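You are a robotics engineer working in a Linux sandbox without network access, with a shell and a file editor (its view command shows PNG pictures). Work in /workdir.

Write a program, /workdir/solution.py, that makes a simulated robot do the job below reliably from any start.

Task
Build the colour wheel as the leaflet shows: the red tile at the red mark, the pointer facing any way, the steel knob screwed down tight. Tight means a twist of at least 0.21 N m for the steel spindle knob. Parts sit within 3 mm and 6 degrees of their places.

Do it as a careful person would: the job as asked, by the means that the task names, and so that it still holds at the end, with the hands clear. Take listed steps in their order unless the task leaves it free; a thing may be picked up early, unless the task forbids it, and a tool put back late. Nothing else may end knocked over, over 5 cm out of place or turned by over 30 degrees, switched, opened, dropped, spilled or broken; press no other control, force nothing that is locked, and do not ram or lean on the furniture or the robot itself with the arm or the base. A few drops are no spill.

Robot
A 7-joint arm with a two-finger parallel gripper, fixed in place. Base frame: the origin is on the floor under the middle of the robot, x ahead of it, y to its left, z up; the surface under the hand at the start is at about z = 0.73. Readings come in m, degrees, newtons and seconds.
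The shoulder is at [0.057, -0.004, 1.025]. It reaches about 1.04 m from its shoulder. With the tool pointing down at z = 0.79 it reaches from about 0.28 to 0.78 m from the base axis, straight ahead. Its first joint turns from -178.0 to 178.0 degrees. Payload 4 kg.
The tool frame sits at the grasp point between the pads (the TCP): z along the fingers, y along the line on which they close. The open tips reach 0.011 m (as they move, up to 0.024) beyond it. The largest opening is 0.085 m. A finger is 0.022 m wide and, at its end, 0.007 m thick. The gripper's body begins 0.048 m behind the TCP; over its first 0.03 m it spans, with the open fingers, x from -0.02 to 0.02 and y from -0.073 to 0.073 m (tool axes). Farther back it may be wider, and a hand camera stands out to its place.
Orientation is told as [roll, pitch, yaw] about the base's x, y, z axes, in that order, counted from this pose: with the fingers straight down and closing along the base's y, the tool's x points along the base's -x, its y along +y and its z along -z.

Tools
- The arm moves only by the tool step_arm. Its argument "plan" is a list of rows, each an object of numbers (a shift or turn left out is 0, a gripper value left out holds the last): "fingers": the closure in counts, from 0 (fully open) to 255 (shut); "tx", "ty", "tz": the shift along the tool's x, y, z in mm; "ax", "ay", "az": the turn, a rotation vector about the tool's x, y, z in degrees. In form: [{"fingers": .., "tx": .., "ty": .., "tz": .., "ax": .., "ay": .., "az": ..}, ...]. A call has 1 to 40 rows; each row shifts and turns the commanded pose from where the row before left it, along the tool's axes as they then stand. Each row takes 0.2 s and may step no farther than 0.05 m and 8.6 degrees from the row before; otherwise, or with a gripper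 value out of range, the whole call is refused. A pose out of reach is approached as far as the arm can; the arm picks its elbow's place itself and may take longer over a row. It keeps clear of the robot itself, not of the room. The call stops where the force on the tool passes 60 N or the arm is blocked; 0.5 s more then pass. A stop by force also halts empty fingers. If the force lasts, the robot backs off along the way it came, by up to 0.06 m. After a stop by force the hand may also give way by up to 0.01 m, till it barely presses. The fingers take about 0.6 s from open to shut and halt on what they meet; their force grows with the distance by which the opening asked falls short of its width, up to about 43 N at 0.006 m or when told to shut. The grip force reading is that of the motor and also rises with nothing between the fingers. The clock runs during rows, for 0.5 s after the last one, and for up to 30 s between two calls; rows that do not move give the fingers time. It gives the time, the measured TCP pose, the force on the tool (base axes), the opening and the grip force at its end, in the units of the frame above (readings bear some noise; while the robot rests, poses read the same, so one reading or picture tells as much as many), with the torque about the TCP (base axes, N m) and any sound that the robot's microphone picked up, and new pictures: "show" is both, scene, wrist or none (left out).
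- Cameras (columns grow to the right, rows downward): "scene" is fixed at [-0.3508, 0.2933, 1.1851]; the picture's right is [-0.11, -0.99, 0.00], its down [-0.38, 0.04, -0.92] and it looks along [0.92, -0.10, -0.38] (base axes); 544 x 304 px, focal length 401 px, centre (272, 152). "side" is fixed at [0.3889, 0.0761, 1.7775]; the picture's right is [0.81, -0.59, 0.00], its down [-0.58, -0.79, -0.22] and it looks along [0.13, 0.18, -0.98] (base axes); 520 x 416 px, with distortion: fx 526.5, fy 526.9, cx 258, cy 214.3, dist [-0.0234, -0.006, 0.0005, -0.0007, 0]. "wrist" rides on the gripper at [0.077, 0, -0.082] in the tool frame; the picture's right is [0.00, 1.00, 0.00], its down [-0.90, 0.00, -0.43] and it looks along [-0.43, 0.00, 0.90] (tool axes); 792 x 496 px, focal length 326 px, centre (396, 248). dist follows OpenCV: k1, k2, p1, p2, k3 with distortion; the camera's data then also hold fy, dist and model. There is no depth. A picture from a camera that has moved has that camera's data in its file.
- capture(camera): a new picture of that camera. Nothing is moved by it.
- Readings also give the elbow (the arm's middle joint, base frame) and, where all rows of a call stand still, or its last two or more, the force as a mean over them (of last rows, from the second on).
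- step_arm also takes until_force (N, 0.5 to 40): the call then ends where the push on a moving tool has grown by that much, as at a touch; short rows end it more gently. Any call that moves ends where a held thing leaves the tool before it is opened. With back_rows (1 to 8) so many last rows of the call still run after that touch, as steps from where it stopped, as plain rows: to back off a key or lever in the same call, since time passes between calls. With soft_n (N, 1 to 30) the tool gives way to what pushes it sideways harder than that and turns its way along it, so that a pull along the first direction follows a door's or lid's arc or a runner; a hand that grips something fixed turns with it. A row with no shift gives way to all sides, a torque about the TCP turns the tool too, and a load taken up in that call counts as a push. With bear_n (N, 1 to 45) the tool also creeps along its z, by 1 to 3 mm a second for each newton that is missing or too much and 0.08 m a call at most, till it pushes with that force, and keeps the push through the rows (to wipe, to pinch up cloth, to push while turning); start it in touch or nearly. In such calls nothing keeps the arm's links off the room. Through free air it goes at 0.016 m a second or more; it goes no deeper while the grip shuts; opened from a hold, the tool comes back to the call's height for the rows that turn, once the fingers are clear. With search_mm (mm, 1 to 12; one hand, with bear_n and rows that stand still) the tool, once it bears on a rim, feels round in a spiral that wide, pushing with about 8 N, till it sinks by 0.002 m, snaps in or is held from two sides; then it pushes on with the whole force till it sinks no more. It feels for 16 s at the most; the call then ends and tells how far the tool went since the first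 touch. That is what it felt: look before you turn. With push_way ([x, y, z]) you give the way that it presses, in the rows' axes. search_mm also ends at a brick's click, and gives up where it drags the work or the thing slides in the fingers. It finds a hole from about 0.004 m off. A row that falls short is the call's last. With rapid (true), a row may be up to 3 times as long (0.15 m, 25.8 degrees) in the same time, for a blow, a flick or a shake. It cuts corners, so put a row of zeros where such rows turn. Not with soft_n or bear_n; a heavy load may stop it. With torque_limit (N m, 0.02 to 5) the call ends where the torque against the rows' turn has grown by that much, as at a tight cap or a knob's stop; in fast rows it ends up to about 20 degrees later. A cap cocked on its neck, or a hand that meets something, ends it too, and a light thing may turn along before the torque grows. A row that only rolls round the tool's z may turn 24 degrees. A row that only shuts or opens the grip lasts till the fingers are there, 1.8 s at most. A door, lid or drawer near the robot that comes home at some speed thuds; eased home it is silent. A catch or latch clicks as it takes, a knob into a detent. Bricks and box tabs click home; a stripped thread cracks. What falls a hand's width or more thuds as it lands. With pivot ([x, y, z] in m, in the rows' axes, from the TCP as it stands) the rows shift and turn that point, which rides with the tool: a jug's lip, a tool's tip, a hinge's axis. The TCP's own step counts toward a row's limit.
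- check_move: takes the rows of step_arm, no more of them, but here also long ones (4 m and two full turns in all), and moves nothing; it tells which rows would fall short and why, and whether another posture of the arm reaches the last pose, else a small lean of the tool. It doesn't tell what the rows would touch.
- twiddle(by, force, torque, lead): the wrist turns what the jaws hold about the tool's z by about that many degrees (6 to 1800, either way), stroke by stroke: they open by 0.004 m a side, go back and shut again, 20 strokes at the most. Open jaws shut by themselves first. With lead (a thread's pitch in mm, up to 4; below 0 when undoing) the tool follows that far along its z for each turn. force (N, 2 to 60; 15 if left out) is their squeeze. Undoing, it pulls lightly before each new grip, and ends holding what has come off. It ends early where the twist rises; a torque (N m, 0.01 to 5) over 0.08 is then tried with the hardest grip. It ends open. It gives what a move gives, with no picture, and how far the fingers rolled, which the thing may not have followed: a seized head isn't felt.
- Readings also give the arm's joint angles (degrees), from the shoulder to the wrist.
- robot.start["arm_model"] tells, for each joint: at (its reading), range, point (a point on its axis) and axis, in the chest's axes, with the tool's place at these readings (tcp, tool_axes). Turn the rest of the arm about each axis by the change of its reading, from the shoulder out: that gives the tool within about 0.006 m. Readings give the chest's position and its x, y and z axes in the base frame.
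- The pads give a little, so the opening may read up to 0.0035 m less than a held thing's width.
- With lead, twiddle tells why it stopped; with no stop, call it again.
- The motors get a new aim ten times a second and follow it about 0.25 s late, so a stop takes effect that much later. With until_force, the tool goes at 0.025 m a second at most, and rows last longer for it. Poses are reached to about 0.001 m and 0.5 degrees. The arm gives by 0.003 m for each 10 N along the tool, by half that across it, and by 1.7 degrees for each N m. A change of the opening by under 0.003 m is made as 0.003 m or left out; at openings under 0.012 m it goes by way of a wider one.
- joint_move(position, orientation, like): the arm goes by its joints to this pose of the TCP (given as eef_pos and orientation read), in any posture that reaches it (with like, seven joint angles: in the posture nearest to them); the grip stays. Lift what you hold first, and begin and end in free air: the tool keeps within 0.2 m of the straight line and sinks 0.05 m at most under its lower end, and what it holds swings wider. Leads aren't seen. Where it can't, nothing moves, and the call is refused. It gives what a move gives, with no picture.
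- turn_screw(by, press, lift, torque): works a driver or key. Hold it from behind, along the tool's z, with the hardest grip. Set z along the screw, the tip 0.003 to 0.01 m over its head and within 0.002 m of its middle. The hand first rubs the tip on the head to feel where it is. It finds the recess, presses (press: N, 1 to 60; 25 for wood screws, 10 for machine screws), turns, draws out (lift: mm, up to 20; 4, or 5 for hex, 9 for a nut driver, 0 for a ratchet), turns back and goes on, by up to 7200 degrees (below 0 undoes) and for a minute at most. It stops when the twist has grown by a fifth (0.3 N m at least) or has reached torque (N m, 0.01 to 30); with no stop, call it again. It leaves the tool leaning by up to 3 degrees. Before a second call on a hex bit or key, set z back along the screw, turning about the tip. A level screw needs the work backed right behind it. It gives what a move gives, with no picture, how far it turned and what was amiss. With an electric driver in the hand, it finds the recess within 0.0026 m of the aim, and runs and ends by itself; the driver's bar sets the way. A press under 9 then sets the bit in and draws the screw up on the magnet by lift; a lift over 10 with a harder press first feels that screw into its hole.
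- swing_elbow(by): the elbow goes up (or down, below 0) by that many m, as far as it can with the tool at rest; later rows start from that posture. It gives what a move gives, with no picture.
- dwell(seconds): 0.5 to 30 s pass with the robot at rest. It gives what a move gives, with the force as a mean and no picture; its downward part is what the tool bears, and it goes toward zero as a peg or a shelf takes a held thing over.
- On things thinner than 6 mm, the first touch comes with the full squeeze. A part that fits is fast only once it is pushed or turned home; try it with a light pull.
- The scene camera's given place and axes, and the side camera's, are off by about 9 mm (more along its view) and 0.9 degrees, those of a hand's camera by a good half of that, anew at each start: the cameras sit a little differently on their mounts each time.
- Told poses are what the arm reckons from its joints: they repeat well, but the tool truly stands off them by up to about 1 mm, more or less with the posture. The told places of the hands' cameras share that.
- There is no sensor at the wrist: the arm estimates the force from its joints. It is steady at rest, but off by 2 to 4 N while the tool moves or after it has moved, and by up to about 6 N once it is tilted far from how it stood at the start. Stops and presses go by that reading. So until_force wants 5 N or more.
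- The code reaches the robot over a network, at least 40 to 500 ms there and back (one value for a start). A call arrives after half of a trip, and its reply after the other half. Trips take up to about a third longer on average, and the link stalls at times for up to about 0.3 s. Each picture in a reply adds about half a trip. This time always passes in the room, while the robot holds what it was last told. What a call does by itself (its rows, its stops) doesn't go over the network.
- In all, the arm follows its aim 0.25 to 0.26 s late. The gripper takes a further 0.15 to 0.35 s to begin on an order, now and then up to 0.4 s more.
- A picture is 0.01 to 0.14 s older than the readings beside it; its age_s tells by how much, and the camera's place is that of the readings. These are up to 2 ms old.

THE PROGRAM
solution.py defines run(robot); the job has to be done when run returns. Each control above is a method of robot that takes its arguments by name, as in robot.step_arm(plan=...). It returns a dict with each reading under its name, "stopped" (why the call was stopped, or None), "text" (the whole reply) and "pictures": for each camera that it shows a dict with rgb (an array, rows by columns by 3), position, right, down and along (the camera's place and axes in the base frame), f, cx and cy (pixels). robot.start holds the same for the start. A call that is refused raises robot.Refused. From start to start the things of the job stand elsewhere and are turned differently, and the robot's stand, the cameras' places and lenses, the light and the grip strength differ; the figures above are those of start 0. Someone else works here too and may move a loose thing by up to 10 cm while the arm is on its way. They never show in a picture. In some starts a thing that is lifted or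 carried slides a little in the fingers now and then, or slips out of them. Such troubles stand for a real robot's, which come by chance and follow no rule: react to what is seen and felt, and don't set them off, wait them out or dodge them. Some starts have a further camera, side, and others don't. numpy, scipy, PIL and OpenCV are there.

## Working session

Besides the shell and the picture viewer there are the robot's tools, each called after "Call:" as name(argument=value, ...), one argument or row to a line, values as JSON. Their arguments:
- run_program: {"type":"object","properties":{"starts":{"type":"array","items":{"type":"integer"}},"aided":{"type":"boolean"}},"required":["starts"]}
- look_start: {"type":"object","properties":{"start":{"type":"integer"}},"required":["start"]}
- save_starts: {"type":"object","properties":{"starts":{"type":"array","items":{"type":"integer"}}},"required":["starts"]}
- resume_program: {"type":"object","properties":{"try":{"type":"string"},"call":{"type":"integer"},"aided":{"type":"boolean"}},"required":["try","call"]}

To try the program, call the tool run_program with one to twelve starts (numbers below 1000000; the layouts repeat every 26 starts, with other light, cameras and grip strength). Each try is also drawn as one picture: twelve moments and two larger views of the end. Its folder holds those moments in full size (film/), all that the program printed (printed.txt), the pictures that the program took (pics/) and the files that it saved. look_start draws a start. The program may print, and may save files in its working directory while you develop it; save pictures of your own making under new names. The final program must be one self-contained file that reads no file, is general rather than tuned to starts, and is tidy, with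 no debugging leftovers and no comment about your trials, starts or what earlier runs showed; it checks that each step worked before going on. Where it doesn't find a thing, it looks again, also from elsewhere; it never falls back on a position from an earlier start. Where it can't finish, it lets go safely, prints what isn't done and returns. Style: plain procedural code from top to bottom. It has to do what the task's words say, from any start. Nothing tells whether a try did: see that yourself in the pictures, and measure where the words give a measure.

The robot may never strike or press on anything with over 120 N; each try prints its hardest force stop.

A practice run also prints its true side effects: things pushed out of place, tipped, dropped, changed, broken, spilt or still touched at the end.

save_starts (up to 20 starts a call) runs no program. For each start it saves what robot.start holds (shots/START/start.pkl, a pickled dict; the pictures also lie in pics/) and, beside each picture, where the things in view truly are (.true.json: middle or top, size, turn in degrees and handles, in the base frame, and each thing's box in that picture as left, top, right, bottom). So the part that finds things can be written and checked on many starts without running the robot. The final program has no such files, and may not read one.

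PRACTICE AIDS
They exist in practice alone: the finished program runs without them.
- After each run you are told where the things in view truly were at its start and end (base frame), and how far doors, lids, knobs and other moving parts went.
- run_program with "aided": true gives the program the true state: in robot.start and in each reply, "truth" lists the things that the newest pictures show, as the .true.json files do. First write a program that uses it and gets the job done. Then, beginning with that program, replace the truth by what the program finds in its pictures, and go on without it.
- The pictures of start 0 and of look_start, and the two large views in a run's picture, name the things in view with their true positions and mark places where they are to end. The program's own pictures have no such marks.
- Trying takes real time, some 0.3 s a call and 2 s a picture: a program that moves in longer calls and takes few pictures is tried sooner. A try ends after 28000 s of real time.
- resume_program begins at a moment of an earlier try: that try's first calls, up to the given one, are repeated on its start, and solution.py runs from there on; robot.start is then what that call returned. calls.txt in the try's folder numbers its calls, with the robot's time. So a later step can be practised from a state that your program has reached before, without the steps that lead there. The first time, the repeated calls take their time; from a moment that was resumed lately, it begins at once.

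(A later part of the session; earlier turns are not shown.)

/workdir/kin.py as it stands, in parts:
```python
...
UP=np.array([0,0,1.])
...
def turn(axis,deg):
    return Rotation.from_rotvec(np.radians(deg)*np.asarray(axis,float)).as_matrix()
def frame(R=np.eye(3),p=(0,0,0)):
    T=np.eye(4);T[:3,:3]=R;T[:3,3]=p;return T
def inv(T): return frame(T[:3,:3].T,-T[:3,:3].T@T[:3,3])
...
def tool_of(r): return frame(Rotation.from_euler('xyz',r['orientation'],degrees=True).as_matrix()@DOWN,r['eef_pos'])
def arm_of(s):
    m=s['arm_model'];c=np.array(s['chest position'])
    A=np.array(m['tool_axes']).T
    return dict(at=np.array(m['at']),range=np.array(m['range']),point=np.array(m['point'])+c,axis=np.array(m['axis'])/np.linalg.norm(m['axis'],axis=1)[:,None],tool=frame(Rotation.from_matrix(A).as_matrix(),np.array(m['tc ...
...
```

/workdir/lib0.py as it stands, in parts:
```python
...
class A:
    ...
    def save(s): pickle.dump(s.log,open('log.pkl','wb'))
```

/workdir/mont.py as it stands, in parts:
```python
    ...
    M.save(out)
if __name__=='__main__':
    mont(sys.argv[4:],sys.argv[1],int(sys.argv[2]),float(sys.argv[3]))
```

Call:
run_program(
  starts=[1,4,8,11,18,19,22,15],
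  aided=true,
)

```text
start 1: the program ran to its end; ended at 124 s after 42 calls; force stops 0; side effects: none; picture: runs/005_start1/film.png
truly, at the start (base frame, m): red wheel tile middle [0.466, 0.488, 0.747], turned 49.0 degrees; orange wheel tile middle [0.753, 0.202, 0.747], turned -138.0 degrees; yellow wheel tile middle [0.452, 0.354, 0.747], turned 47.0 degrees; green wheel tile middle [0.715, -0.016, 0.747], turned -47.0 degrees; teal wheel tile middle [0.813, 0.142, 0.747], turned 42.0 degrees; blue wheel tile middle [0.256, 0.358, 0.744], turned -123.0 degrees; purple wheel tile middle [0.772, 0.046, 0.747], turned 135.0 degrees; pink wheel tile middle [0.527, 0.428, 0.747], turned -138.0 degrees; black tone disc middle [0.378, 0.405, 0.745], turned 95.0 degrees; grey tone disc middle [0.673, -0.069, 0.744], turned 122.0 degrees; white tone disc middle [0.335, 0.221, 0.742], turned 107.0 degrees; brass spacer middle [0.624, 0.125, 0.747], turned -135.0 degrees; wooden pointer middle [0.475, 0.15, 0.75], turned -45.0 degrees; steel spindle knob middle [0.559, 0.045, 0.747], turned -152.0 degrees; colour wheel board middle [0.566, 0.241, 0.738], turned -45.0 degrees; colour wheel base middle [0.587, 0.262, 0.786], turned -45.0 degrees
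truly, at the end (base frame, m): red wheel tile middle [0.466, 0.488, 0.747], turned 49.0 degrees; orange wheel tile middle [0.753, 0.202, 0.747], turned -138.0 degrees; yellow wheel tile middle [0.452, 0.354, 0.747], turned 47.0 degrees; green wheel tile middle [0.715, -0.016, 0.747], turned -47.0 degrees; teal wheel tile middle [0.813, 0.142, 0.747], turned 42.0 degrees; blue wheel tile middle [0.256, 0.358, 0.744], turned -123.0 degrees; purple wheel tile middle [0.772, 0.046, 0.747], turned 135.0 degrees; pink wheel tile middle [0.527, 0.428, 0.747], turned -138.0 degrees; black tone disc middle [0.378, 0.405, 0.745], turned 95.0 degrees; grey tone disc middle [0.673, -0.069, 0.744], turned 122.0 degrees; white tone disc middle [0.335, 0.221, 0.742], turned 107.0 degrees; brass spacer middle [0.624, 0.125, 0.747], turned -135.0 degrees; wooden pointer middle [0.475, 0.15, 0.75], turned -45.0 degrees; steel spindle knob middle [0.559, 0.045, 0.747], turned -152.0 degrees; colour wheel board middle [0.566, 0.241, 0.738], turned -45.0 degrees; colour wheel base middle [0.587, 0.262, 0.786], turned -45.0 degrees

start 4: the program ran to its end; ended at 141 s after 42 calls; force stops 0; side effects: none; picture: runs/005_start4/film.png
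truly, at the start (base frame, m): red wheel tile middle [0.556, 0.519, 0.747], turned 148.0 degrees; orange wheel tile middle [0.806, 0.184, 0.747], turned 0.0 degrees; yellow wheel tile middle [0.499, 0.337, 0.747], turned -15.0 degrees; green wheel tile middle [0.757, -0.029, 0.747], turned 86.0 degrees; teal wheel tile middle [0.937, 0.162, 0.747], turned 9.0 degrees; blue wheel tile middle [0.33, 0.348, 0.747], turned 34.0 degrees; purple wheel tile middle [0.81, 0.067, 0.747], turned 49.0 degrees; pink wheel tile middle [0.557, 0.422, 0.747], turned -38.0 degrees; black tone disc middle [0.418, 0.43, 0.745], turned 120.0 degrees; grey tone disc middle [0.749, 0.128, 0.745], turned -45.0 degrees; white tone disc middle [0.471, 0.221, 0.745], turned 84.0 degrees; brass spacer middle [0.628, 0.026, 0.747], turned -166.0 degrees; wooden pointer middle [0.546, 0.15, 0.75], turned -45.0 degrees; steel spindle knob middle [0.653, 0.059, 0.747], turned 40.0 degrees
truly, at the end (base frame, m): red wheel tile middle [0.556, 0.519, 0.747], turned 148.0 degrees; orange wheel tile middle [0.806, 0.184, 0.747], turned 0.0 degrees; yellow wheel tile middle [0.499, 0.337, 0.747], turned -15.0 degrees; green wheel tile middle [0.757, -0.029, 0.747], turned 86.0 degrees; teal wheel tile middle [0.937, 0.162, 0.747], turned 9.0 degrees; blue wheel tile middle [0.33, 0.348, 0.747], turned 34.0 degrees; purple wheel tile middle [0.81, 0.067, 0.747], turned 49.0 degrees; pink wheel tile middle [0.557, 0.422, 0.747], turned -38.0 degrees; black tone disc middle [0.418, 0.43, 0.745], turned 120.0 degrees; grey tone disc middle [0.749, 0.128, 0.745], turned -45.0 degrees; white tone disc middle [0.471, 0.221, 0.745], turned 84.0 degrees; brass spacer middle [0.628, 0.026, 0.747],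 turned -166.0 degrees; wooden pointer middle [0.546, 0.15, 0.75], turned -45.0 degrees; steel spindle knob middle [0.653, 0.059, 0.747], turned 40.0 degrees; colour wheel board middle [0.636, 0.241, 0.738], turned -45.0 degrees; colour wheel base middle [0.658, 0.262, 0.786], turned -45.0 degrees

start 8: the program ran to its end; ended at 134 s after 54 calls; force stops 0; side effects: none; picture: runs/005_start8/film.png
truly, at the start (base frame, m): red wheel tile middle [0.417, 0.511, 0.747], turned -76.0 degrees; orange wheel tile middle [0.742, 0.261, 0.747], turned 162.0 degrees; yellow wheel tile middle [0.417, 0.389, 0.747], turned 47.0 degrees; green wheel tile middle [0.612, -0.036, 0.747], turned 171.0 degrees; teal wheel tile middle [0.85, 0.175, 0.745], turned -175.0 degrees; blue wheel tile middle [0.257, 0.405, 0.747], turned 36.0 degrees; purple wheel tile middle [0.728, 0.081, 0.747], turned -64.0 degrees; pink wheel tile middle [0.491, 0.463, 0.747], turned -138.0 degrees; black tone disc middle [0.357, 0.449, 0.745], turned -45.0 degrees; grey tone disc middle [0.412, 0.144, 0.743], turned 35.0 degrees; white tone disc middle [0.379, 0.325, 0.745], turned 19.0 degrees; brass spacer middle [0.679, 0.145, 0.747], turned -116.0 degrees; wooden pointer middle [0.44, 0.185, 0.75], turned -45.0 degrees; steel spindle knob middle [0.499, 0.052, 0.74], turned 171.0 degrees; colour wheel base middle [0.551, 0.297, 0.786], turned -45.0 degrees; colour wheel board middle [0.53, 0.276, 0.738], turned -45.0 degrees
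truly, at the end (base frame, m): red wheel tile middle [0.417, 0.511, 0.747], turned -76.0 degrees; orange wheel tile middle [0.742, 0.261, 0.747], turned 162.0 degrees; yellow wheel tile middle [0.417, 0.389, 0.747], turned 47.0 degrees; green wheel tile middle [0.612, -0.036, 0.747], turned 171.0 degrees; teal wheel tile middle [0.85, 0.175, 0.745], turned -175.0 degrees; blue wheel tile middle [0.257, 0.405, 0.747], turned 36.0 degrees; purple wheel tile middle [0.728, 0.081, 0.747], turned -64.0 degrees; pink wheel tile middle [0.491, 0.463, 0.747], turned -138.0 degrees; black tone disc middle [0.357, 0.449, 0.745], turned -45.0 degrees; grey tone disc middle [0.412, 0.144, 0.743], turned 35.0 degrees; white tone disc middle [0.379, 0.325, 0.745], turned 19.0 degrees; brass spacer middle [0.679, 0.145, 0.747], turned -116.0 degrees; wooden pointer middle [0.44, 0.185, 0.75], turned -45.0 degrees; steel spindle knob middle [0.499, 0.052, 0.74], turned 171.0 degrees; colour wheel board middle [0.53, 0.276, 0.738], turned -45.0 degrees; colour wheel base middle [0.551, 0.297, 0.786], turned -45.0 degrees

start 11: the program ran to its end; ended at 103 s after 38 calls; force stops 0; side effects: none; picture: runs/005_start11/film.png
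truly, at the start (base frame, m): red wheel tile middle [0.372, 0.612, 0.747], turned -52.0 degrees; orange wheel tile middle [0.684, 0.332, 0.747], turned -49.0 degrees; yellow wheel tile middle [0.29, 0.44, 0.747], turned -123.0 degrees; green wheel tile middle [0.586, 0.093, 0.747], turned -12.0 degrees; teal wheel tile middle [0.773, 0.242, 0.746], turned 35.0 degrees; blue wheel tile middle [0.16, 0.426, 0.747], turned 32.0 degrees; purple wheel tile middle [0.633, 0.173, 0.747], turned 49.0 degrees; pink wheel tile middle [0.421, 0.534, 0.747], turned -138.0 degrees; black tone disc middle [0.204, 0.513, 0.743], turned 40.0 degrees; grey tone disc middle [0.554, 0.199, 0.745], turned -123.0 degrees; white tone disc middle [0.286, 0.524, 0.745], turned -66.0 degrees; brass spacer middle [0.236, 0.307, 0.738], turned 136.0 degrees; wooden pointer middle [0.369, 0.256, 0.75], turned -45.0 degrees; steel spindle knob middle [0.434, 0.176, 0.747], turned 14.0 degrees; colour wheel board middle [0.459, 0.347, 0.738], turned -45.0 degrees; colour wheel base middle [0.481, 0.368, 0.786], turned -45.0 degrees
truly, at the end (base frame, m): red wheel tile middle [0.372, 0.612, 0.747], turned -52.0 degrees; orange wheel tile middle [0.684, 0.332, 0.747], turned -49.0 degrees; yellow wheel tile middle [0.29, 0.44, 0.747], turned -123.0 degrees; green wheel tile middle [0.586, 0.093, 0.747], turned -12.0 degrees; teal wheel tile middle [0.773, 0.242, 0.746], turned 35.0 degrees; blue wheel tile middle [0.16, 0.426, 0.747], turned 32.0 degrees; purple wheel tile middle [0.633, 0.173, 0.747], turned 49.0 degrees; pink wheel tile middle [0.421, 0.534, 0.747], turned -138.0 degrees; black tone disc middle [0.204, 0.513, 0.743], turned 40.0 degrees; grey tone disc middle [0.554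, 0.199, 0.745], turned -123.0 degrees; white tone disc middle [0.286, 0.524, 0.745], turned -66.0 degrees; brass spacer middle [0.236, 0.307, 0.738], turned 136.0 degrees; wooden pointer middle [0.369, 0.256, 0.75], turned -45.0 degrees; steel spindle knob middle [0.434, 0.176, 0.747], turned 14.0 degrees; colour wheel board middle [0.459, 0.347, 0.738], turned -45.0 degrees; colour wheel base middle [0.481, 0.368, 0.786], turned -45.0 degrees

start 18: the program ran to its end; ended at 112 s after 46 calls; force stops 0; side effects: none; picture: runs/005_start18/film.png
truly, at the start (base frame, m): red wheel tile middle [0.427, 0.437, 0.747], turned -136.0 degrees; orange wheel tile middle [0.718, 0.166, 0.747], turned -138.0 degrees; yellow wheel tile middle [0.417, 0.318, 0.747], turned 47.0 degrees; green wheel tile middle [0.646, -0.096, 0.746], turned 86.0 degrees; teal wheel tile middle [0.778, 0.106, 0.747], turned 42.0 degrees; blue wheel tile middle [0.251, 0.236, 0.745], turned -47.0 degrees; purple wheel tile middle [0.704, 0.032, 0.747], turned 49.0 degrees; pink wheel tile middle [0.491, 0.392, 0.747], turned -138.0 degrees; black tone disc middle [0.34, 0.395, 0.745], turned 24.0 degrees; grey tone disc middle [0.585, 0.023, 0.745], turned 149.0 degrees; white tone disc middle [0.312, 0.175, 0.743], turned -166.0 degrees; brass spacer middle [0.461, 0.021, 0.738], turned 147.0 degrees; wooden pointer middle [0.44, 0.115, 0.75], turned -45.0 degrees; steel spindle knob middle [0.525, 0.001, 0.747], turned 61.0 degrees; colour wheel base middle [0.552, 0.226, 0.786], turned -45.0 degrees; colour wheel board middle [0.53, 0.205, 0.738], turned -45.0 degrees
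truly, at the end (base frame, m): red wheel tile middle [0.427, 0.437, 0.747], turned -136.0 degrees; orange wheel tile middle [0.718, 0.166, 0.747], turned -138.0 degrees; yellow wheel tile middle [0.417, 0.318, 0.747], turned 47.0 degrees; green wheel tile middle [0.646, -0.096, 0.746], turned 86.0 degrees; teal wheel tile middle [0.778, 0.106, 0.747], turned 42.0 degrees; blue wheel tile middle [0.251, 0.236, 0.745], turned -47.0 degrees; purple wheel tile middle [0.704, 0.032, 0.747], turned 49.0 degrees; pink wheel tile middle [0.491, 0.392, 0.747], turned -138.0 degrees; black tone disc middle [0.34, 0.395, 0.745], turned 24.0 degrees; grey tone disc middle [0.585, 0.023, 0.745], turned 149.0 degrees; white tone disc middle [0.312, 0.175, 0.743], turned -166.0 degrees; brass spacer middle [0.461, 0.021, 0.738], turned 147.0 degrees; wooden pointer middle [0.44, 0.115, 0.75], turned -45.0 degrees; steel spindle knob middle [0.525, 0.001, 0.747], turned 61.0 degrees; colour wheel board middle [0.53, 0.205, 0.738], turned -45.0 degrees; colour wheel base middle [0.552, 0.226, 0.786], turned -45.0 degrees

start 19: the program ran to its end; ended at 134 s after 46 calls; force stops 0; side effects: none; picture: runs/005_start19/film.png
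truly, at the start (base frame, m): red wheel tile middle [0.406, 0.577, 0.745], turned 171.0 degrees; orange wheel tile middle [0.826, 0.318, 0.747], turned 54.0 degrees; yellow wheel tile middle [0.488, 0.46, 0.747], turned 47.0 degrees; green wheel tile middle [0.679, 0.139, 0.747], turned 10.0 degrees; teal wheel tile middle [0.884, 0.242, 0.747], turned 158.0 degrees; blue wheel tile middle [0.353, 0.446, 0.747], turned -133.0 degrees; purple wheel tile middle [0.774, 0.174, 0.747], turned 49.0 degrees; pink wheel tile middle [0.562, 0.557, 0.747], turned -152.0 degrees; black tone disc middle [0.39, 0.365, 0.745], turned -151.0 degrees; grey tone disc middle [0.735, 0.256, 0.745], turned 144.0 degrees; white tone disc middle [0.305, 0.388, 0.741], turned -173.0 degrees; brass spacer middle [0.726, 0.039, 0.738], turned -135.0 degrees; wooden pointer middle [0.51, 0.256, 0.75], turned -45.0 degrees; steel spindle knob middle [0.612, 0.18, 0.747], turned -112.0 degrees
truly, at the end (base frame, m): red wheel tile middle [0.406, 0.577, 0.745], turned 171.0 degrees; orange wheel tile middle [0.826, 0.318, 0.747], turned 54.0 degrees; yellow wheel tile middle [0.488, 0.46, 0.747], turned 47.0 degrees; green wheel tile middle [0.679, 0.139, 0.747], turned 10.0 degrees; teal wheel tile middle [0.884, 0.242, 0.747], turned 158.0 degrees; blue wheel tile middle [0.353, 0.446, 0.747], turned -133.0 degrees; purple wheel tile middle [0.774, 0.174, 0.747], turned 49.0 degrees; pink wheel tile middle [0.562, 0.557, 0.747], turned -152.0 degrees; black tone disc middle [0.39, 0.365, 0.745], turned -151.0 degrees; grey tone disc middle [0.735, 0.256, 0.745], turned 144.0 degrees; white tone disc middle [0.305, 0.388, 0.741], turned -173.0 degrees; brass spacer middle [0.726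, 0.039, 0.738], turned -135.0 degrees; wooden pointer middle [0.51, 0.256, 0.75], turned -45.0 degrees; steel spindle knob middle [0.612, 0.18, 0.747], turned -112.0 degrees; colour wheel board middle [0.601, 0.347, 0.738], turned -45.0 degrees; colour wheel base middle [0.622, 0.368, 0.786], turned -45.0 degrees

start 22: the program ran to its end; ended at 95 s after 38 calls; force stops 0; side effects: none; picture: runs/005_start22/film.png
truly, at the start (base frame, m): red wheel tile middle [0.37, 0.624, 0.747], turned -138.0 degrees; orange wheel tile middle [0.715, 0.379, 0.747], turned -28.0 degrees; yellow wheel tile middle [0.382, 0.495, 0.747], turned 47.0 degrees; green wheel tile middle [0.587, 0.074, 0.747], turned -11.0 degrees; teal wheel tile middle [0.742, 0.283, 0.747], turned 42.0 degrees; blue wheel tile middle [0.215, 0.449, 0.747], turned 69.0 degrees; purple wheel tile middle [0.649, 0.2, 0.747], turned -79.0 degrees; pink wheel tile middle [0.456, 0.554, 0.747], turned 27.0 degrees; black tone disc middle [0.319, 0.424, 0.745], turned -87.0 degrees; grey tone disc middle [0.616, 0.304, 0.745], turned -57.0 degrees; white tone disc middle [0.46, 0.662, 0.744], turned -132.0 degrees; brass spacer middle [0.442, 0.197, 0.747], turned 83.0 degrees; wooden pointer middle [0.404, 0.291, 0.75], turned -45.0 degrees; steel spindle knob middle [0.484, 0.209, 0.747], turned -45.0 degrees
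truly, at the end (base frame, m): red wheel tile middle [0.37, 0.624, 0.747], turned -138.0 degrees; orange wheel tile middle [0.715, 0.379, 0.747], turned -28.0 degrees; yellow wheel tile middle [0.382, 0.495, 0.747], turned 47.0 degrees; green wheel tile middle [0.587, 0.074, 0.747], turned -11.0 degrees; teal wheel tile middle [0.742, 0.283, 0.747], turned 42.0 degrees; blue wheel tile middle [0.215, 0.449, 0.747], turned 69.0 degrees; purple wheel tile middle [0.649, 0.2, 0.747], turned -79.0 degrees; pink wheel tile middle [0.456, 0.554, 0.747], turned 27.0 degrees; black tone disc middle [0.319, 0.424, 0.745], turned -87.0 degrees; grey tone disc middle [0.616, 0.304, 0.745], turned -57.0 degrees; white tone disc middle [0.46, 0.662, 0.744], turned -132.0 degrees; brass spacer middle [0.442, 0.197, 0.747], turned 83.0 degrees; wooden pointer middle [0.404, 0.291, 0.75], turned -45.0 degrees; steel spindle knob middle [0.484, 0.209, 0.747], turned -45.0 degrees; colour wheel board middle [0.495, 0.382, 0.738], turned -45.0 degrees; colour wheel base middle [0.516, 0.403, 0.786], turned -45.0 degrees

start 15: the program ran to its end; ended at 80 s after 34 calls; force stops 0; side effects: none; picture: runs/005_start15/film.png
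truly, at the start (base frame, m): red wheel tile middle [0.431, 0.523, 0.747], turned 49.0 degrees; orange wheel tile middle [0.741, 0.263, 0.747], turned 85.0 degrees; yellow wheel tile middle [0.388, 0.363, 0.747], turned -19.0 degrees; green wheel tile middle [0.641, -0.012, 0.747], turned -108.0 degrees; teal wheel tile middle [0.854, 0.173, 0.744], turned 81.0 degrees; blue wheel tile middle [0.295, 0.292, 0.747], turned 96.0 degrees; purple wheel tile middle [0.716, 0.111, 0.747], turned -154.0 degrees; pink wheel tile middle [0.476, 0.436, 0.747], turned 127.0 degrees; black tone disc middle [0.341, 0.477, 0.745], turned -162.0 degrees; grey tone disc middle [0.631, 0.162, 0.745], turned 56.0 degrees; white tone disc middle [0.375, 0.182, 0.742], turned -96.0 degrees; brass spacer middle [0.545, 0.043, 0.747], turned -4.0 degrees; wooden pointer middle [0.44, 0.185, 0.75], turned -45.0 degrees; steel spindle knob middle [0.507, 0.106, 0.747], turned 151.0 degrees; colour wheel board middle [0.53, 0.276, 0.738], turned -45.0 degrees; colour wheel base middle [0.551, 0.297, 0.786], turned -45.0 degrees
truly, at the end (base frame, m): red wheel tile middle [0.431, 0.523, 0.747], turned 49.0 degrees; orange wheel tile middle [0.741, 0.263, 0.747], turned 85.0 degrees; yellow wheel tile middle [0.388, 0.363, 0.747], turned -19.0 degrees; green wheel tile middle [0.641, -0.012, 0.747], turned -108.0 degrees; teal wheel tile middle [0.854, 0.173, 0.744], turned 81.0 degrees; blue wheel tile middle [0.295, 0.292, 0.747], turned 96.0 degrees; purple wheel tile middle [0.716, 0.111, 0.747], turned -154.0 degrees; pink wheel tile middle [0.476, 0.436, 0.747], turned 127.0 degrees; black tone disc middle [0.341, 0.477, 0.745], turned -162.0 degrees; grey tone disc middle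 [0.631, 0.162, 0.745], turned 56.0 degrees; white tone disc middle [0.375, 0.182, 0.742], turned -96.0 degrees; brass spacer middle [0.545, 0.043, 0.747], turned -4.0 degrees; wooden pointer middle [0.44, 0.185, 0.75], turned -45.0 degrees; steel spindle knob middle [0.507, 0.106, 0.747], turned 151.0 degrees; colour wheel board middle [0.53, 0.276, 0.738], turned -45.0 degrees; colour wheel base middle [0.551, 0.297, 0.786], turned -45.0 degrees
```

```bash
ls /workdir/runs
```

```text
003_start0
004_start23
005_start1
005_start11
005_start15
005_start18
005_start19
005_start22
005_start4
005_start8
```

```bash
cd /workdir; cat > dat.py <<'E'
import pickle,glob,numpy as np,cv2
from PIL import Image
def load(s):
    return pickle.load(open(sorted(glob.glob(f'/workdir/runs/00[45]_start{s}/log.pkl'))[0],'rb'))
STARTS=[1,4,8,11,15,18,19,22,23]
def grid(ims,cols,out,scale=1):
    h=max(i.shape[0] for i in ims);w=max(i.shape[1] for i in ims)
    rows=(len(ims)+cols-1)//cols
    M=np.zeros((rows*h,cols*w,3),np.uint8)
    for k,i in enumerate(ims): M[(k//cols)*h:(k//cols)*h+i.shape[0],(k%cols)*w:(k%cols)*w+i.shape[1]]=i
    if scale!=1: M=cv2.resize(M,None,fx=scale,fy=scale,interpolation=cv2.INTER_AREA if scale<1 else cv2.INTER_CUBIC)
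    Image.fromarray(M).save(out)
E
python3 - <<'E'
from dat import *
ims=[]
for s in STARTS:
    L=load(s); ims.append(L[1+(s%2)]['p']['pictures']['wrist']['rgb'])
grid(ims,3,'v/a.png',.68)
E
```

```text
(no output)
```

View /workdir/v/a.png

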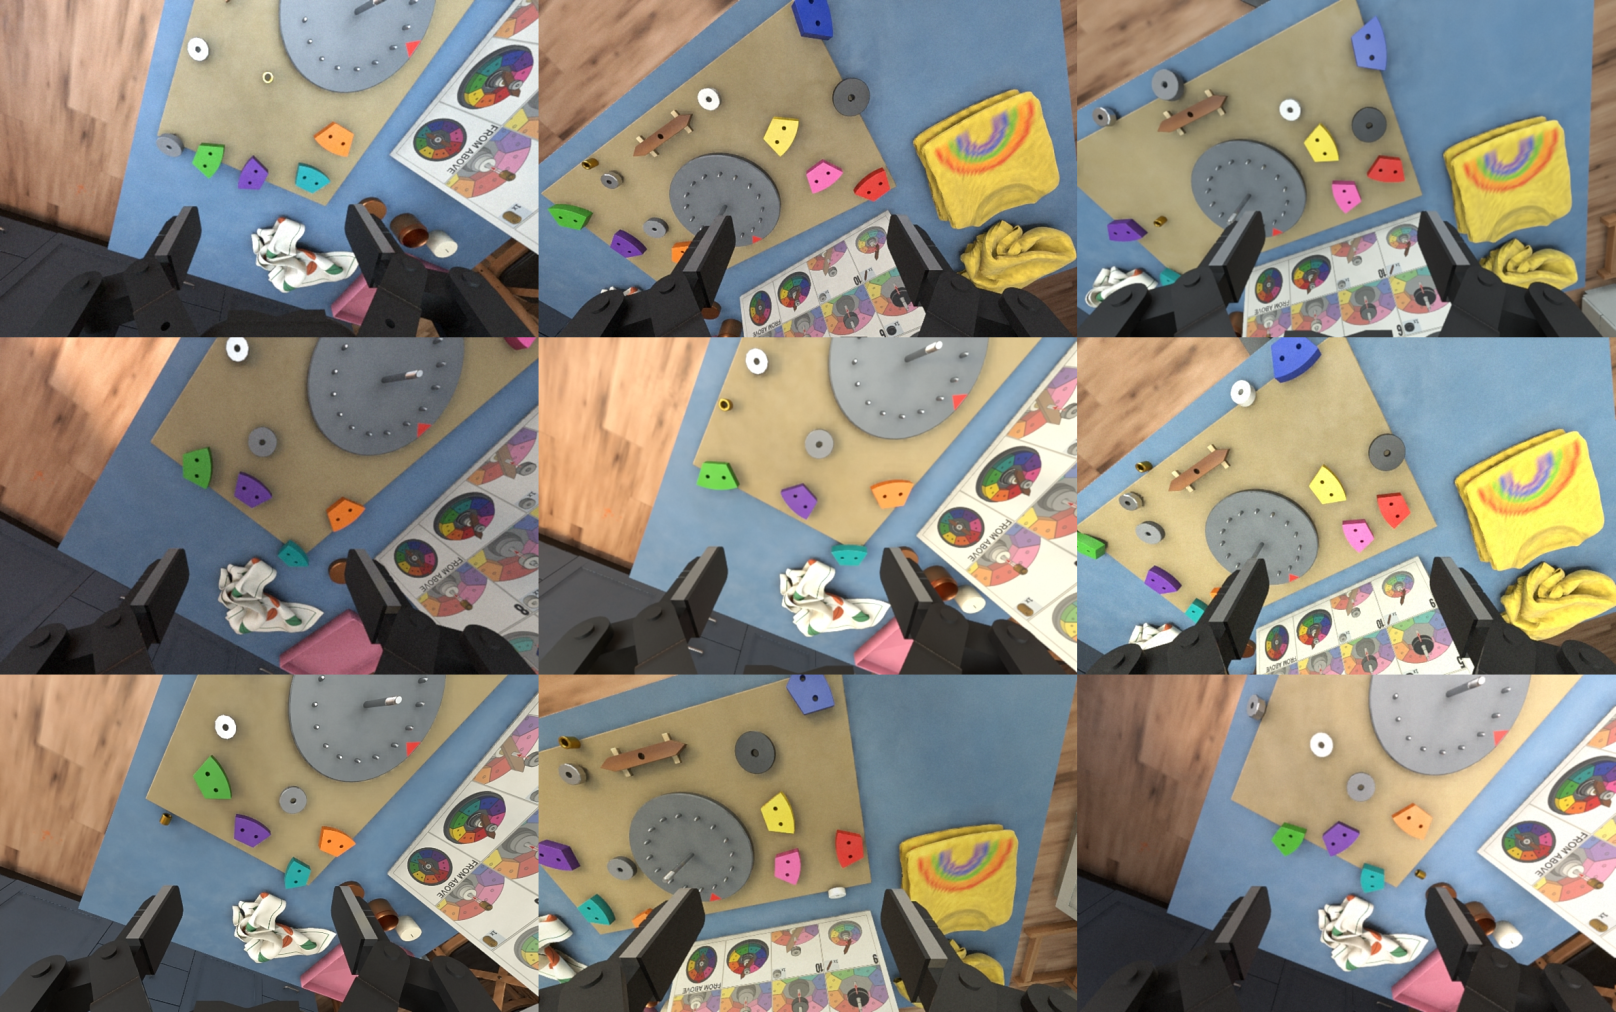

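```bash
cd /workdir; cat > vis.py <<'E'
import cv2
import numpy as np
from kin import *

def ring(radius, n=48, at=(0, 0), phase=0.0):
    a = (np.arange(n) + phase) * 2 * np.pi / n
    return np.c_[at[0] + radius * np.cos(a), at[1] + radius * np.sin(a)]

def inset(outline, by):
    edge = np.roll(outline, -1, 0) - outline
    after = np.c_[-edge[:, 1], edge[:, 0]] / np.linalg.norm(edge, axis=1)[:, None]
    before = np.roll(after, 1, 0)
    return outline + by * (after + before) / (1 + (after * before).sum(1))[:, None]

def lifted(outline, z):
    return np.c_[outline, np.full(len(outline), z)]

def along_loop(loop, count):
    """Evenly spread points on a closed polyline, with their directions."""
    step = np.roll(loop, -1, 0) - loop
    length = np.linalg.norm(step, axis=1)
    ends = np.cumsum(length)
    s = (np.arange(count) + 0.5) * ends[-1] / count
    k = np.searchsorted(ends, s)
    way = step[k] / length[k, None]
    return loop[k] + way * (s - ends[k] + length[k])[:, None], way

def prism(outline, height, bevel, marks=(), count=64):
    face, top = inset(outline, bevel), height / 2
    corners = np.vstack([lifted(face, top), lifted(outline, top - bevel),
                         lifted(outline, bevel - top), lifted(face, -top)])
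    return dict(outline=outline, height=height, corners=corners, count=count,
                rim=along_loop(lifted(inset(outline, bevel / 2), top - bevel / 2), count),
                marks=[along_loop(lifted(m, top), 18) for m in marks])

def moved(T, points):
    return points @ T[:3, :3].T + T[:3, 3]

def tip_reach(width):
    return np.sqrt(0.0572 ** 2 - (width / 2 - 0.0054) ** 2) - 0.0325

def hand_boxes(width):
    t, h = tip_reach(width), width / 2
    finger = [((-.011, h, t - .038), (.011, h + .0075, t)),
              ((-.009, h, t - .05), (.009, h + .015, t - .011)),
              ((-.019, h - .004, t - .075), (.019, h + .018, t - .041)),
              ((-.014, h, t - .075), (.014, h + .034, t - .046)),
              ((-.02, 0, -.078), (.02, .073, -.05))]
    boxes = np.array(finger)
    return np.vstack([boxes, np.sort(boxes * [1, -1, 1], axis=1)])

def view_of(picture, reading):
    told = frame(Rotation.from_matrix(np.c_[picture['right'], picture['down'], picture['along']]).as_matrix(), picture['position'])
    image = cv2.GaussianBlur(picture['rgb'].astype(np.float32), (0, 0), 0.7)
    return dict(image=image, told=told, camera=told, tool=tool_of(reading), f=picture['f'],
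                centre=np.array([picture['cx'], picture['cy']]) - 0.5,
                boxes=hand_boxes(reading['width']))

def project(view, points):
    local = moved(inv(view['camera']), points)
    return view['centre'] + view['f'] * local[..., :2] / np.maximum(local[..., 2:], 1e-3)

def in_sight(view, points, margin=0.0015):
    back = inv(view['tool'])
    eye = moved(back, view['camera'][:3, 3])
    ray = moved(back, points) - eye + 1e-9
    a = (view['boxes'][:, None, 0] - margin - eye) / ray
    b = (view['boxes'][:, None, 1] + margin - eye) / ray
    enter, leave = np.minimum(a, b).max(-1), np.maximum(a, b).min(-1)
    px = project(view, points)
    inside = (px > 3).all(1) & (px < np.array(view['image'].shape[1::-1]) - 4).all(1)
    return inside & ~((enter < leave) & (enter < 1)).any(0)

def sample(image, px):
    px = px.astype(np.float32)
    return cv2.remap(image, px[..., 0], px[..., 1], cv2.INTER_LINEAR, borderMode=cv2.BORDER_REPLICATE)

def model_edges(view, model, pose):
    """Points on the edges that the view should show: world place, picture normal, kind."""
    eye = moved(inv(pose), view['camera'][:3, 3])
    side = np.array([1, 1, np.sign(eye[2])])
    px = project(view, moved(pose, model['corners'])).astype(np.float32)
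    hull = cv2.convexHull(px, returnPoints=False)[:, 0]
    pieces = [along_loop(model['corners'][hull], model['count'])]
    kinds = [0]
    at, way = model['rim'][0] * side, model['rim'][1]
    sight = (eye - at) / np.linalg.norm(eye - at, axis=1)[:, None]
    facing = sight[:, 0] * way[:, 1] - sight[:, 1] * way[:, 0]
    seen = facing * model['height'] * view['f'] / np.linalg.norm(eye) > 3
    if abs(eye[2]) > model['height'] / 2 + 0.2 * np.linalg.norm(eye):
        pieces += [(at[seen], way[seen])] + [(p * side, w) for p, w in model['marks']]
        kinds += [1] + [2] * len(model['marks'])
    at, way = (np.vstack(part) for part in zip(*pieces))
    kind = np.repeat(kinds, [len(p) for p, _ in pieces])
    points = moved(pose, at)
    px = project(view, points)
    tangent = project(view, moved(pose, at + 1e-4 * way)) - px
    normal = tangent[:, ::-1] * [1, -1] / (np.linalg.norm(tangent, axis=1)[:, None] + 1e-12)
    keep = in_sight(view, points)
    return points[keep], px[keep], normal[keep], kind[keep], keep.mean()

def edge_offsets(view, px, normal, reach):
    """How far along each normal the picture's nearest strong edge lies, and how strong it is."""
    steps = np.arange(-reach - 1.5, reach + 1.6, 0.5)
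    profile = sample(view['image'], px[:, None] + steps[:, None] * normal[:, None])
    slope = np.linalg.norm(profile[:, 2:] - profile[:, :-2], axis=2)
    left, mid, right = slope[:, :-2], slope[:, 1:-1], slope[:, 2:]
    steps = steps[2:-2]
    merit = np.sqrt(mid) * (mid >= left) * (mid >= right) * np.exp(-0.7 * (steps / reach) ** 2)
    k, rows = merit.argmax(1), np.arange(len(px))
    left, mid, right = left[rows, k], mid[rows, k], right[rows, k]
    shift = 0.25 * (right - left) / np.maximum(2 * mid - left - right, 1e-6)
    return steps[k] + np.clip(shift, -0.25, 0.25), mid * (merit[rows, k] > 0)

def edge_terms(view, model, pose, reach):
    """Weighted least-squares terms of one view: offsets, weights, slopes by world shift, points."""
    points, px, normal, kind, share = model_edges(view, model, pose)
    if len(points) < 8:
        return None
    offset, strength = edge_offsets(view, px, normal, reach)
    weight = np.clip(strength / 12, 0, 1) ** 2 / (1 + (offset / (0.3 * reach)) ** 2) ** 2
    weight *= np.array([1, 0.4, 1])[kind]
    local = moved(inv(view['camera']), points)
    slope = np.c_[normal, -(normal * local[:, :2]).sum(1) / local[:, 2]] * view['f'] / local[:, 2:]
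    return dict(offset=offset, weight=weight, slope=slope @ view['camera'][:3, :3].T, points=points,
                strength=strength, kind=kind, share=share, px=px, normal=normal)

def nudged(pose, step):
    return frame(Rotation.from_rotvec(step[3:]).as_matrix() @ pose[:3, :3], pose[:3, 3] + step[:3])

def pose_gap(a, b):
    return np.r_[b[:3, 3] - a[:3, 3], Rotation.from_matrix(b[:3, :3] @ a[:3, :3].T).as_rotvec()]

def fit(views, model, pose, reaches, slack=(0.02,) * 3 + (0.5,) * 3):
    """Moves the model onto the edges in the views. Slack: the doubt about the first pose."""
    first, stiff = pose, 1 / np.square(slack)
    for reach in reaches:
        H, g = np.diag(stiff), stiff * pose_gap(pose, first)
        for view in views:
            t = edge_terms(view, model, pose, reach)
            if t:
                J = np.c_[t['slope'], np.cross(t['points'] - pose[:3, 3], t['slope'])]
                w = t['weight'] / max(1, reach / 2) ** 2
                H, g = H + J.T @ (J * w[:, None]), g + J.T @ (w * t['offset'])
        pose = nudged(pose, np.linalg.solve(H, g))
    return pose

def calibrate(views, bodies, fix, reaches):
    """Fits the camera's true mounting together with the level poses of the bodies."""
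    n = 6 + 4 * len(bodies)
    for reach in reaches:
        H, g = np.diag(np.r_[[1e4] * 3, [1e3] * 3, np.full(n - 6, 100.)]), np.zeros(n)
        for view in views:
            view['camera'] = camera = view['told'] @ fix
            for i, body in enumerate(bodies):
                t = edge_terms(view, body[0], body[1], reach)
                if t:
                    J = np.zeros((len(t['offset']), n))
                    J[:, :3] = -t['slope'] @ camera[:3, :3]
                    J[:, 3:6] = -np.cross(t['points'] - camera[:3, 3], t['slope']) @ camera[:3, :3]
                    J[:, 6 + 4 * i:9 + 4 * i] = t['slope']
                    J[:, 9 + 4 * i] = np.cross(t['points'] - body[1][:3, 3], t['slope'])[:, 2]
                    H, g = H + J.T @ (J * t['weight'][:, None]), g + J.T @ (t['weight'] * t['offset'])
        step = np.linalg.solve(H, g)
        fix = fix @ nudged(np.eye(4), step[:6])
        for body, (x, y, z, yaw) in zip(bodies, step[6:].reshape(-1, 4)):
            body[1] = nudged(body[1], np.array([x, y, z, 0, 0, yaw]))
    for view in views:
        view['camera'] = view['told'] @ fix
    return fix

def ortho(view, pose, half, res):
    g = np.arange(-half, half + res / 2, res)
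    x, y = np.meshgrid(g, -g)
    return sample(view['image'], project(view, moved(pose, np.dstack([x, y, 0 * x]))))

def draw(view, items, scale=1, box=None):
    im=np.clip(view['image'],0,255).astype(np.uint8)
    x0,y0=0,0
    if box is not None:
        x0,y0,x1,y1=[int(b) for b in box]
        im=cv2.copyMakeBorder(im,400,400,400,400,cv2.BORDER_CONSTANT)[y0+400:y1+400,x0+400:x1+400]
    im=cv2.resize(im,None,fx=scale,fy=scale,interpolation=cv2.INTER_CUBIC)
    for m,p in items:
        pts,px,n,kind,_=model_edges(view,m,p)
        for q,k in zip(px,kind):
            c=((q-[x0,y0]+.5)*scale-.5)
            cv2.circle(im,(int(round(c[0])),int(round(c[1]))),1,[(255,0,255),(0,255,255),(0,255,0)][k],-1)
    return im
E
cat > t1.py <<'E'
from dat import *; from vis import *
BASE=prism(ring(.102,96),.012,.001,[np.array([[.086,0],[.101,-.01],[.101,.01]])],count=160)
BOARD=prism(np.array([[.17,-.29],[.17,.29],[-.17,.29],[-.17,-.29]]),.009,.0005,count=200)
out={}
for s in STARTS:
    L=load(s)
    V=[view_of(l['p']['pictures']['wrist'],l['r']) for l in L]
    th={t['name']:t for l in L for t in l['p']['truth']}
    c=np.array(th['colour wheel base']['centre']);b=np.array(th['colour wheel board']['centre'])
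    bodies=[[BASE,frame(turn(UP,45),[c[0],c[1],.745])],[BOARD,frame(turn(UP,45),[b[0],b[1],.7345])]]
    fix=calibrate(V[1:9],bodies,np.eye(4),[14,14,10,10,8,6,4,3,2,2,2,2])
    for v in V: v['camera']=v['told']@fix
    res=[np.average(t['offset']**2,weights=t['weight'])**.5 for v in V[1:9] for t in [edge_terms(v,BASE,bodies[0][1],2)] if t]
    print(s,(pose_gap(np.eye(4),fix)*([1e3]*3+[57.3]*3)).round(2),((bodies[0][1][:3,3]-c*[1,1,0])*1e3).round(2),(bodies[1][1][2,3]*1e3).round(2),[round(np.degrees(np.arctan2(b[1][1,0],b[1][0,0])),2) for b in bodies],np.round(res,2))
    out[s]=(fix,bodies[0][1],bodies[1][1])
    if s==4:
        o=np.median([ortho(v,bodies[0][1]@frame(p=[0,0,.006]),.11,.00025) for v in V[3:9]],0).astype(np.uint8)
        grid([o,draw(V[3],bodies)],2,'v/a.png')
pickle.dump(out,open('cal.pkl','wb'))
E
time python3 t1.py
```

```text
1 [ -2.44   0.31 -13.76  -0.46   0.04   0.77] [ 5.8000e-01 -1.4300e+00  7.4807e+02] 734.49 [np.float64(44.12), np.float64(45.01)] [0.28 0.32 0.35 0.33 0.39 0.37 0.34 0.39]
4 [-1.62 -2.39 -7.79  0.08 -0.04  0.31] [7.5000e-01 3.8000e-01 7.4934e+02] 735.24 [np.float64(43.64), np.float64(44.99)] [0.41 0.39 0.29 0.32 0.29 0.42 0.33 0.35]
8 [ 1.12  0.33 -6.35  0.33  0.55  0.02] [  0.92  -2.05 747.64] 733.71 [np.float64(46.77), np.float64(45.0)] [0.27 0.4  0.28 0.37 0.36 0.32 0.39 0.37]
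11 [ 0.42 -0.43 -3.17  0.16  0.15 -0.3 ] [ -2.08  -2.24 746.71] 733.23 [np.float64(46.59), np.float64(45.05)] [0.27 0.42 0.31 0.32 0.41 0.32 0.35 0.39]
15 [ 2.43 -0.18 -5.45  0.29 -0.15 -0.4 ] [ 4.5000e-01 -1.6000e-01  7.4616e+02] 733.22 [np.float64(44.11), np.float64(45.08)] [0.34 0.34 0.33 0.41 0.39 0.3  0.31 0.35]
18 [-0.31 -3.25  0.69  0.25 -0.32  0.64] [-1.3000e-01 -5.2000e-01  7.4912e+02] 734.62 [np.float64(43.25), np.float64(44.99)] [0.43 0.3  0.2  0.3  0.26 0.27 0.24 0.23]
19 [ 5.34 -1.63 -8.83 -0.1   0.45 -0.25] [ 6.6000e-01 -1.8300e+00  7.4781e+02] 733.77 [np.float64(46.7), np.float64(45.0)] [0.31 0.27 0.29 0.28 0.32 0.35 0.32 0.28]
22 [ 7.29  1.73  9.81  0.43 -0.07 -0.17] [ 8.8000e-01 -1.4000e-01  7.4806e+02] 734.82 [np.float64(44.01), np.float64(44.99)] [0.34 0.33 0.36 0.29 0.39 0.36 0.28 0.4 ]
23 [-0.93 -1.03 -3.18 -0.17 -0.06 -0.35] [ 1.4800e+00 -5.1000e-01  7.4789e+02] 733.26 [np.float64(46.63), np.float64(45.0)] [0.24 0.3  0.19 0.27 0.19 0.24 0.24 0.2 ]
real	0m2.913s
user	0m2.643s
sys	0m0.387s
```

View /workdir/v/a.png

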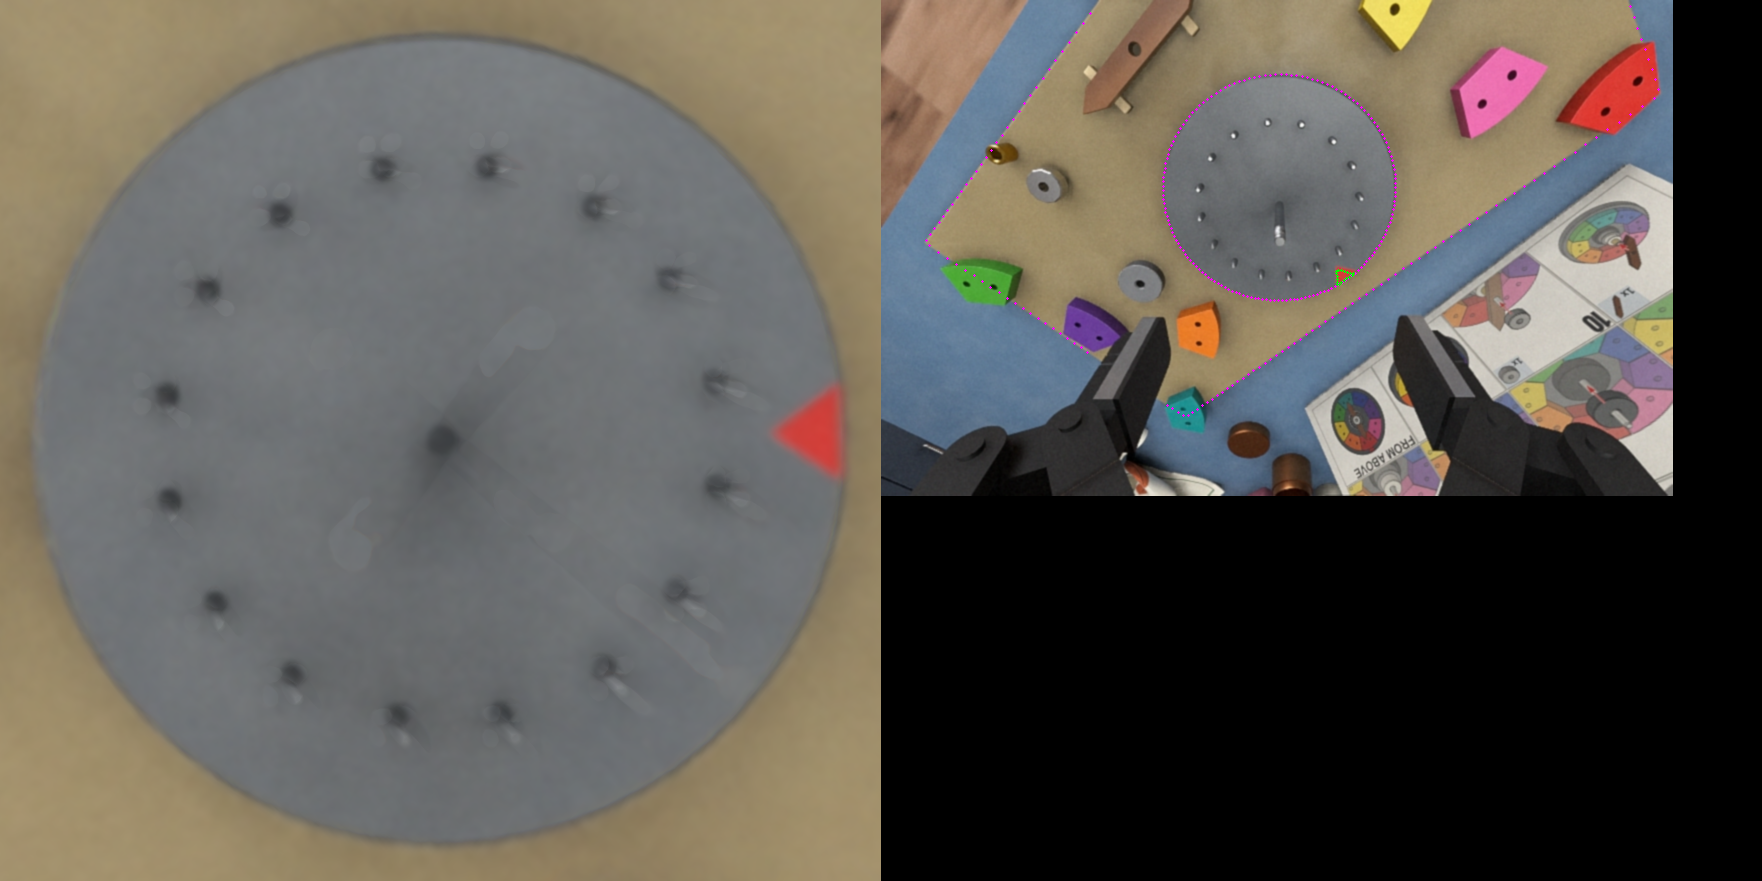

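```bash
cd /workdir; cat > t2.py <<'E'
from dat import *; from vis import *
from scipy.optimize import minimize
np.set_printoptions(suppress=True,linewidth=150)
def mkbase(p):
    p=p/1000
    return prism(ring(p[0],96),p[1],p[2],[np.array([[p[3],0],[p[4],-p[5]],[p[4],p[5]]])],count=160)
def mkboard(p):
    p=p/1000
    return prism(np.array([[p[0],-p[1]],[p[0],p[1]],[-p[0],p[1]],[-p[0],-p[1]]]),.009,abs(p[2])+1e-5,count=200)
def cost(views,m,pose,reach=2):
    c=0;n=0
    for v in views:
        t=edge_terms(v,m,pose,reach)
        if t:
            c+=(np.clip(t['strength']/12,0,1)/(1+(t['offset']/.5)**2)).mean();n+=1
    return -c/max(n,1)
if __name__=='__main__':
  D={}
  pb=np.array([102,16,1.5,82.8,100.3,12.3]);pd=np.array([170,290,1.])
  for s in STARTS:
    L=load(s)
    V=[view_of(l['p']['pictures']['wrist'],l['r']) for l in L]
    th={t['name']:t for l in L for t in l['p']['truth']}
    c=np.array(th['colour wheel base']['centre']);b=np.array(th['colour wheel board']['centre'])
    D[s]=[V,[[mkbase(pb),frame(turn(UP,45),[c[0],c[1],.747])],[mkboard(pd),frame(turn(UP,45),[b[0],b[1],.7345])]],np.eye(4),c]
  for it in range(3):
    for s,d in D.items():
        d[1][0][0]=mkbase(pb);d[1][1][0]=mkboard(pd)
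        d[2]=calibrate(d[0][1:9],d[1],d[2],[14,14,10,10,8,6,4,3,2,2,2,2] if it==0 else [3,2,2,2,2])
    if it==2: break
    sub=[D[s] for s in (1,8,18,19,23)]
    def f(p): m=mkbase(p);return np.mean([cost(d[0][3:9],m,d[1][0][1]@frame(p=[0,0,-(p[1]-pb[1])/2000])) for d in sub])
    r=minimize(f,pb,method='Nelder-Mead',options=dict(initial_simplex=np.vstack([pb,pb+np.eye(6)*.7]),maxfev=150));pb=r.x;print(pb.round(2),r.fun)
    def f(p): m=mkboard(p);return np.mean([cost(d[0][1:9],m,d[1][1][1]) for d in sub])
    r=minimize(f,pd,method='Nelder-Mead',options=dict(initial_simplex=np.vstack([pd,pd+np.eye(3)*.7]),maxfev=50));pd=r.x;print(pd.round(2),r.fun)
  out={}
  for s,(V,bodies,fix,c) in D.items():
    print(s,(pose_gap(np.eye(4),fix)*([1e3]*3+[57.3]*3)).round(2),((bodies[0][1][:3,3]-c*[1,1,0])*1e3).round(2),(bodies[1][1][2,3]*1e3).round(2),np.round([np.degrees(np.arctan2(b[1][1,0],b[1][0,0])) for b in bodies],2),(inv(bodies[1][1])@bodies[0][1])[:3,3].round(4)*1000)
    out[s]=(fix,bodies[0][1],bodies[1][1])
  pickle.dump(out,open('cal.pkl','wb'))
E
time python3 t2.py
```

```text
[102.19  15.31   1.84  82.26  99.59  12.54] -0.7760006315456989
[169.73 289.77   0.62] -0.7548526338993944
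[102.21  15.15   1.87  82.26  99.61  12.61] -0.7969744766296667
[169.64 289.62   0.46] -0.7640390388664968
1 [ -1.92   0.13 -12.56  -0.46  -0.01   0.75] [  0.78  -0.68 747.03] 733.99 [45.02 45.02] [30.3  0.1 13. ]
4 [-1.08 -2.55 -6.68  0.09 -0.08  0.3 ] [  1.05   0.65 747.67] 734.73 [44.97 45.01] [30.3 -0.2 12.9]
8 [ 1.5   0.24 -5.66  0.34  0.52  0.01] [  1.06  -1.59 746.52] 733.6 [45.05 45.  ] [30.6  0.3 12.9]
11 [ 1.14 -0.25 -2.11  0.18  0.07 -0.31] [ -1.7   -1.4  745.83] 732.94 [45.08 45.06] [30.6  0.1 12.9]
15 [ 2.87  0.14 -4.87  0.31 -0.2  -0.4 ] [  0.67   0.72 746.18] 733.42 [45.01 45.06] [30.5 -0.4 12.8]
18 [-0.39 -3.53  0.68  0.2  -0.3   0.66] [ -0.06  -0.49 748.  ] 735.11 [44.94 44.98] [30.3 -0.1 12.9]
19 [ 5.59 -1.78 -8.46 -0.11  0.43 -0.27] [  0.71  -1.56 746.7 ] 733.91 [45.04 45.  ] [30.5  0.2 12.8]
22 [ 7.1   1.22 12.02  0.45 -0.05 -0.15] [  1.38   0.34 745.63] 733.28 [45.06 44.98] [30.2 -0.6 12.4]
23 [-1.05 -1.39 -3.44 -0.23 -0.04 -0.34] [  1.55  -0.5  746.95] 733.97 [45.02 45.  ] [30.2  0.2 13. ]
real	0m11.530s
user	0m11.064s
sys	0m0.648s
```

```bash
cd /workdir; cat >> dat.py <<'E'
def scene(s):
    from vis import view_of
    L=load(s);fix,base,board=pickle.load(open('/workdir/cal.pkl','rb'))[s]
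    V=[view_of(l['p']['pictures']['wrist'],l['r']) for l in L]
    for v,l in zip(V,L): v['camera']=v['told']@fix;v['tag']=l['tag']
    th={t['name']:t for l in L for t in l['p']['truth']}
    return V,th,base,board
E
cat > t3.py <<'E'
from dat import *; from vis import *
V,th,base,board=scene(18)
ims=[]
dz=base[2,3]-.7467
for n in ['yellow wheel tile','black tone disc','grey tone disc','steel spindle knob','wooden pointer']:
    t=th[n];c=np.array(t['centre']);c[2]=t['foot_top_z'][1]+dz
    P=frame(turn(UP,t['yaw']),c)
    vs=[v for v in V if in_sight(v,c[None],.01)[0]]
    vs.sort(key=lambda v:np.linalg.norm((v['camera'][:3,3]-c)*[2,2,1]))
    ims.append(ortho(vs[0],P,.04 if 'poi' not in n else .08,.0002 if 'poi' not in n else .0004).astype(np.uint8))
o=np.median([ortho(v,base@frame(p=[0,0,.0076]),.08,.0004) for v in V[3:9]],0).astype(np.uint8);ims.append(o)
grid(ims,3,'v/a.png')
# pegs
o=np.median([ortho(v,base@frame(p=[0,0,.0076]),.1,.0002) for s in (4,18,19,23) for V,th,base,board in [scene(s)] for v in V[3:9]],0).mean(2)
g=cv2.GaussianBlur(o,(0,0),6)-cv2.GaussianBlur(o,(0,0),20)
for k in range(8):
    for sg in (-1,1):
        R=turn(UP,45*k)[:2,:2];p=R@[.069,sg*.013];c=(np.array([500+p[0]/.0002,500-p[1]/.0002])).astype(int)
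        w=g[c[1]-20:c[1]+21,c[0]-20:c[0]+21];w=np.maximum(-w+w.min()*.5,0);yy,xx=np.mgrid[-20:21,-20:21]
        q=c+[(w*xx).sum()/w.sum(),(w*yy).sum()/w.sum()]
        print((R.T@((q-500)*[.2,-.2])).round(1),end=' ')
E
python3 t3.py
```

```text
[ 68.2 -13. ] [68.1 13.1] [ 68.  -12.9] [68. 13.] [ 67.8 -12.9] [68.  13.3] [ 68.2 -13. ] [68.2 12.6] [ 67.8 -13.3] [67.7 12.8] [ 67.6 -12.8] [67.6 13.3] [ 67.8 -12.7] [67.8 13.6] [ 68.2 -12.3] [68.  13.2] 
```

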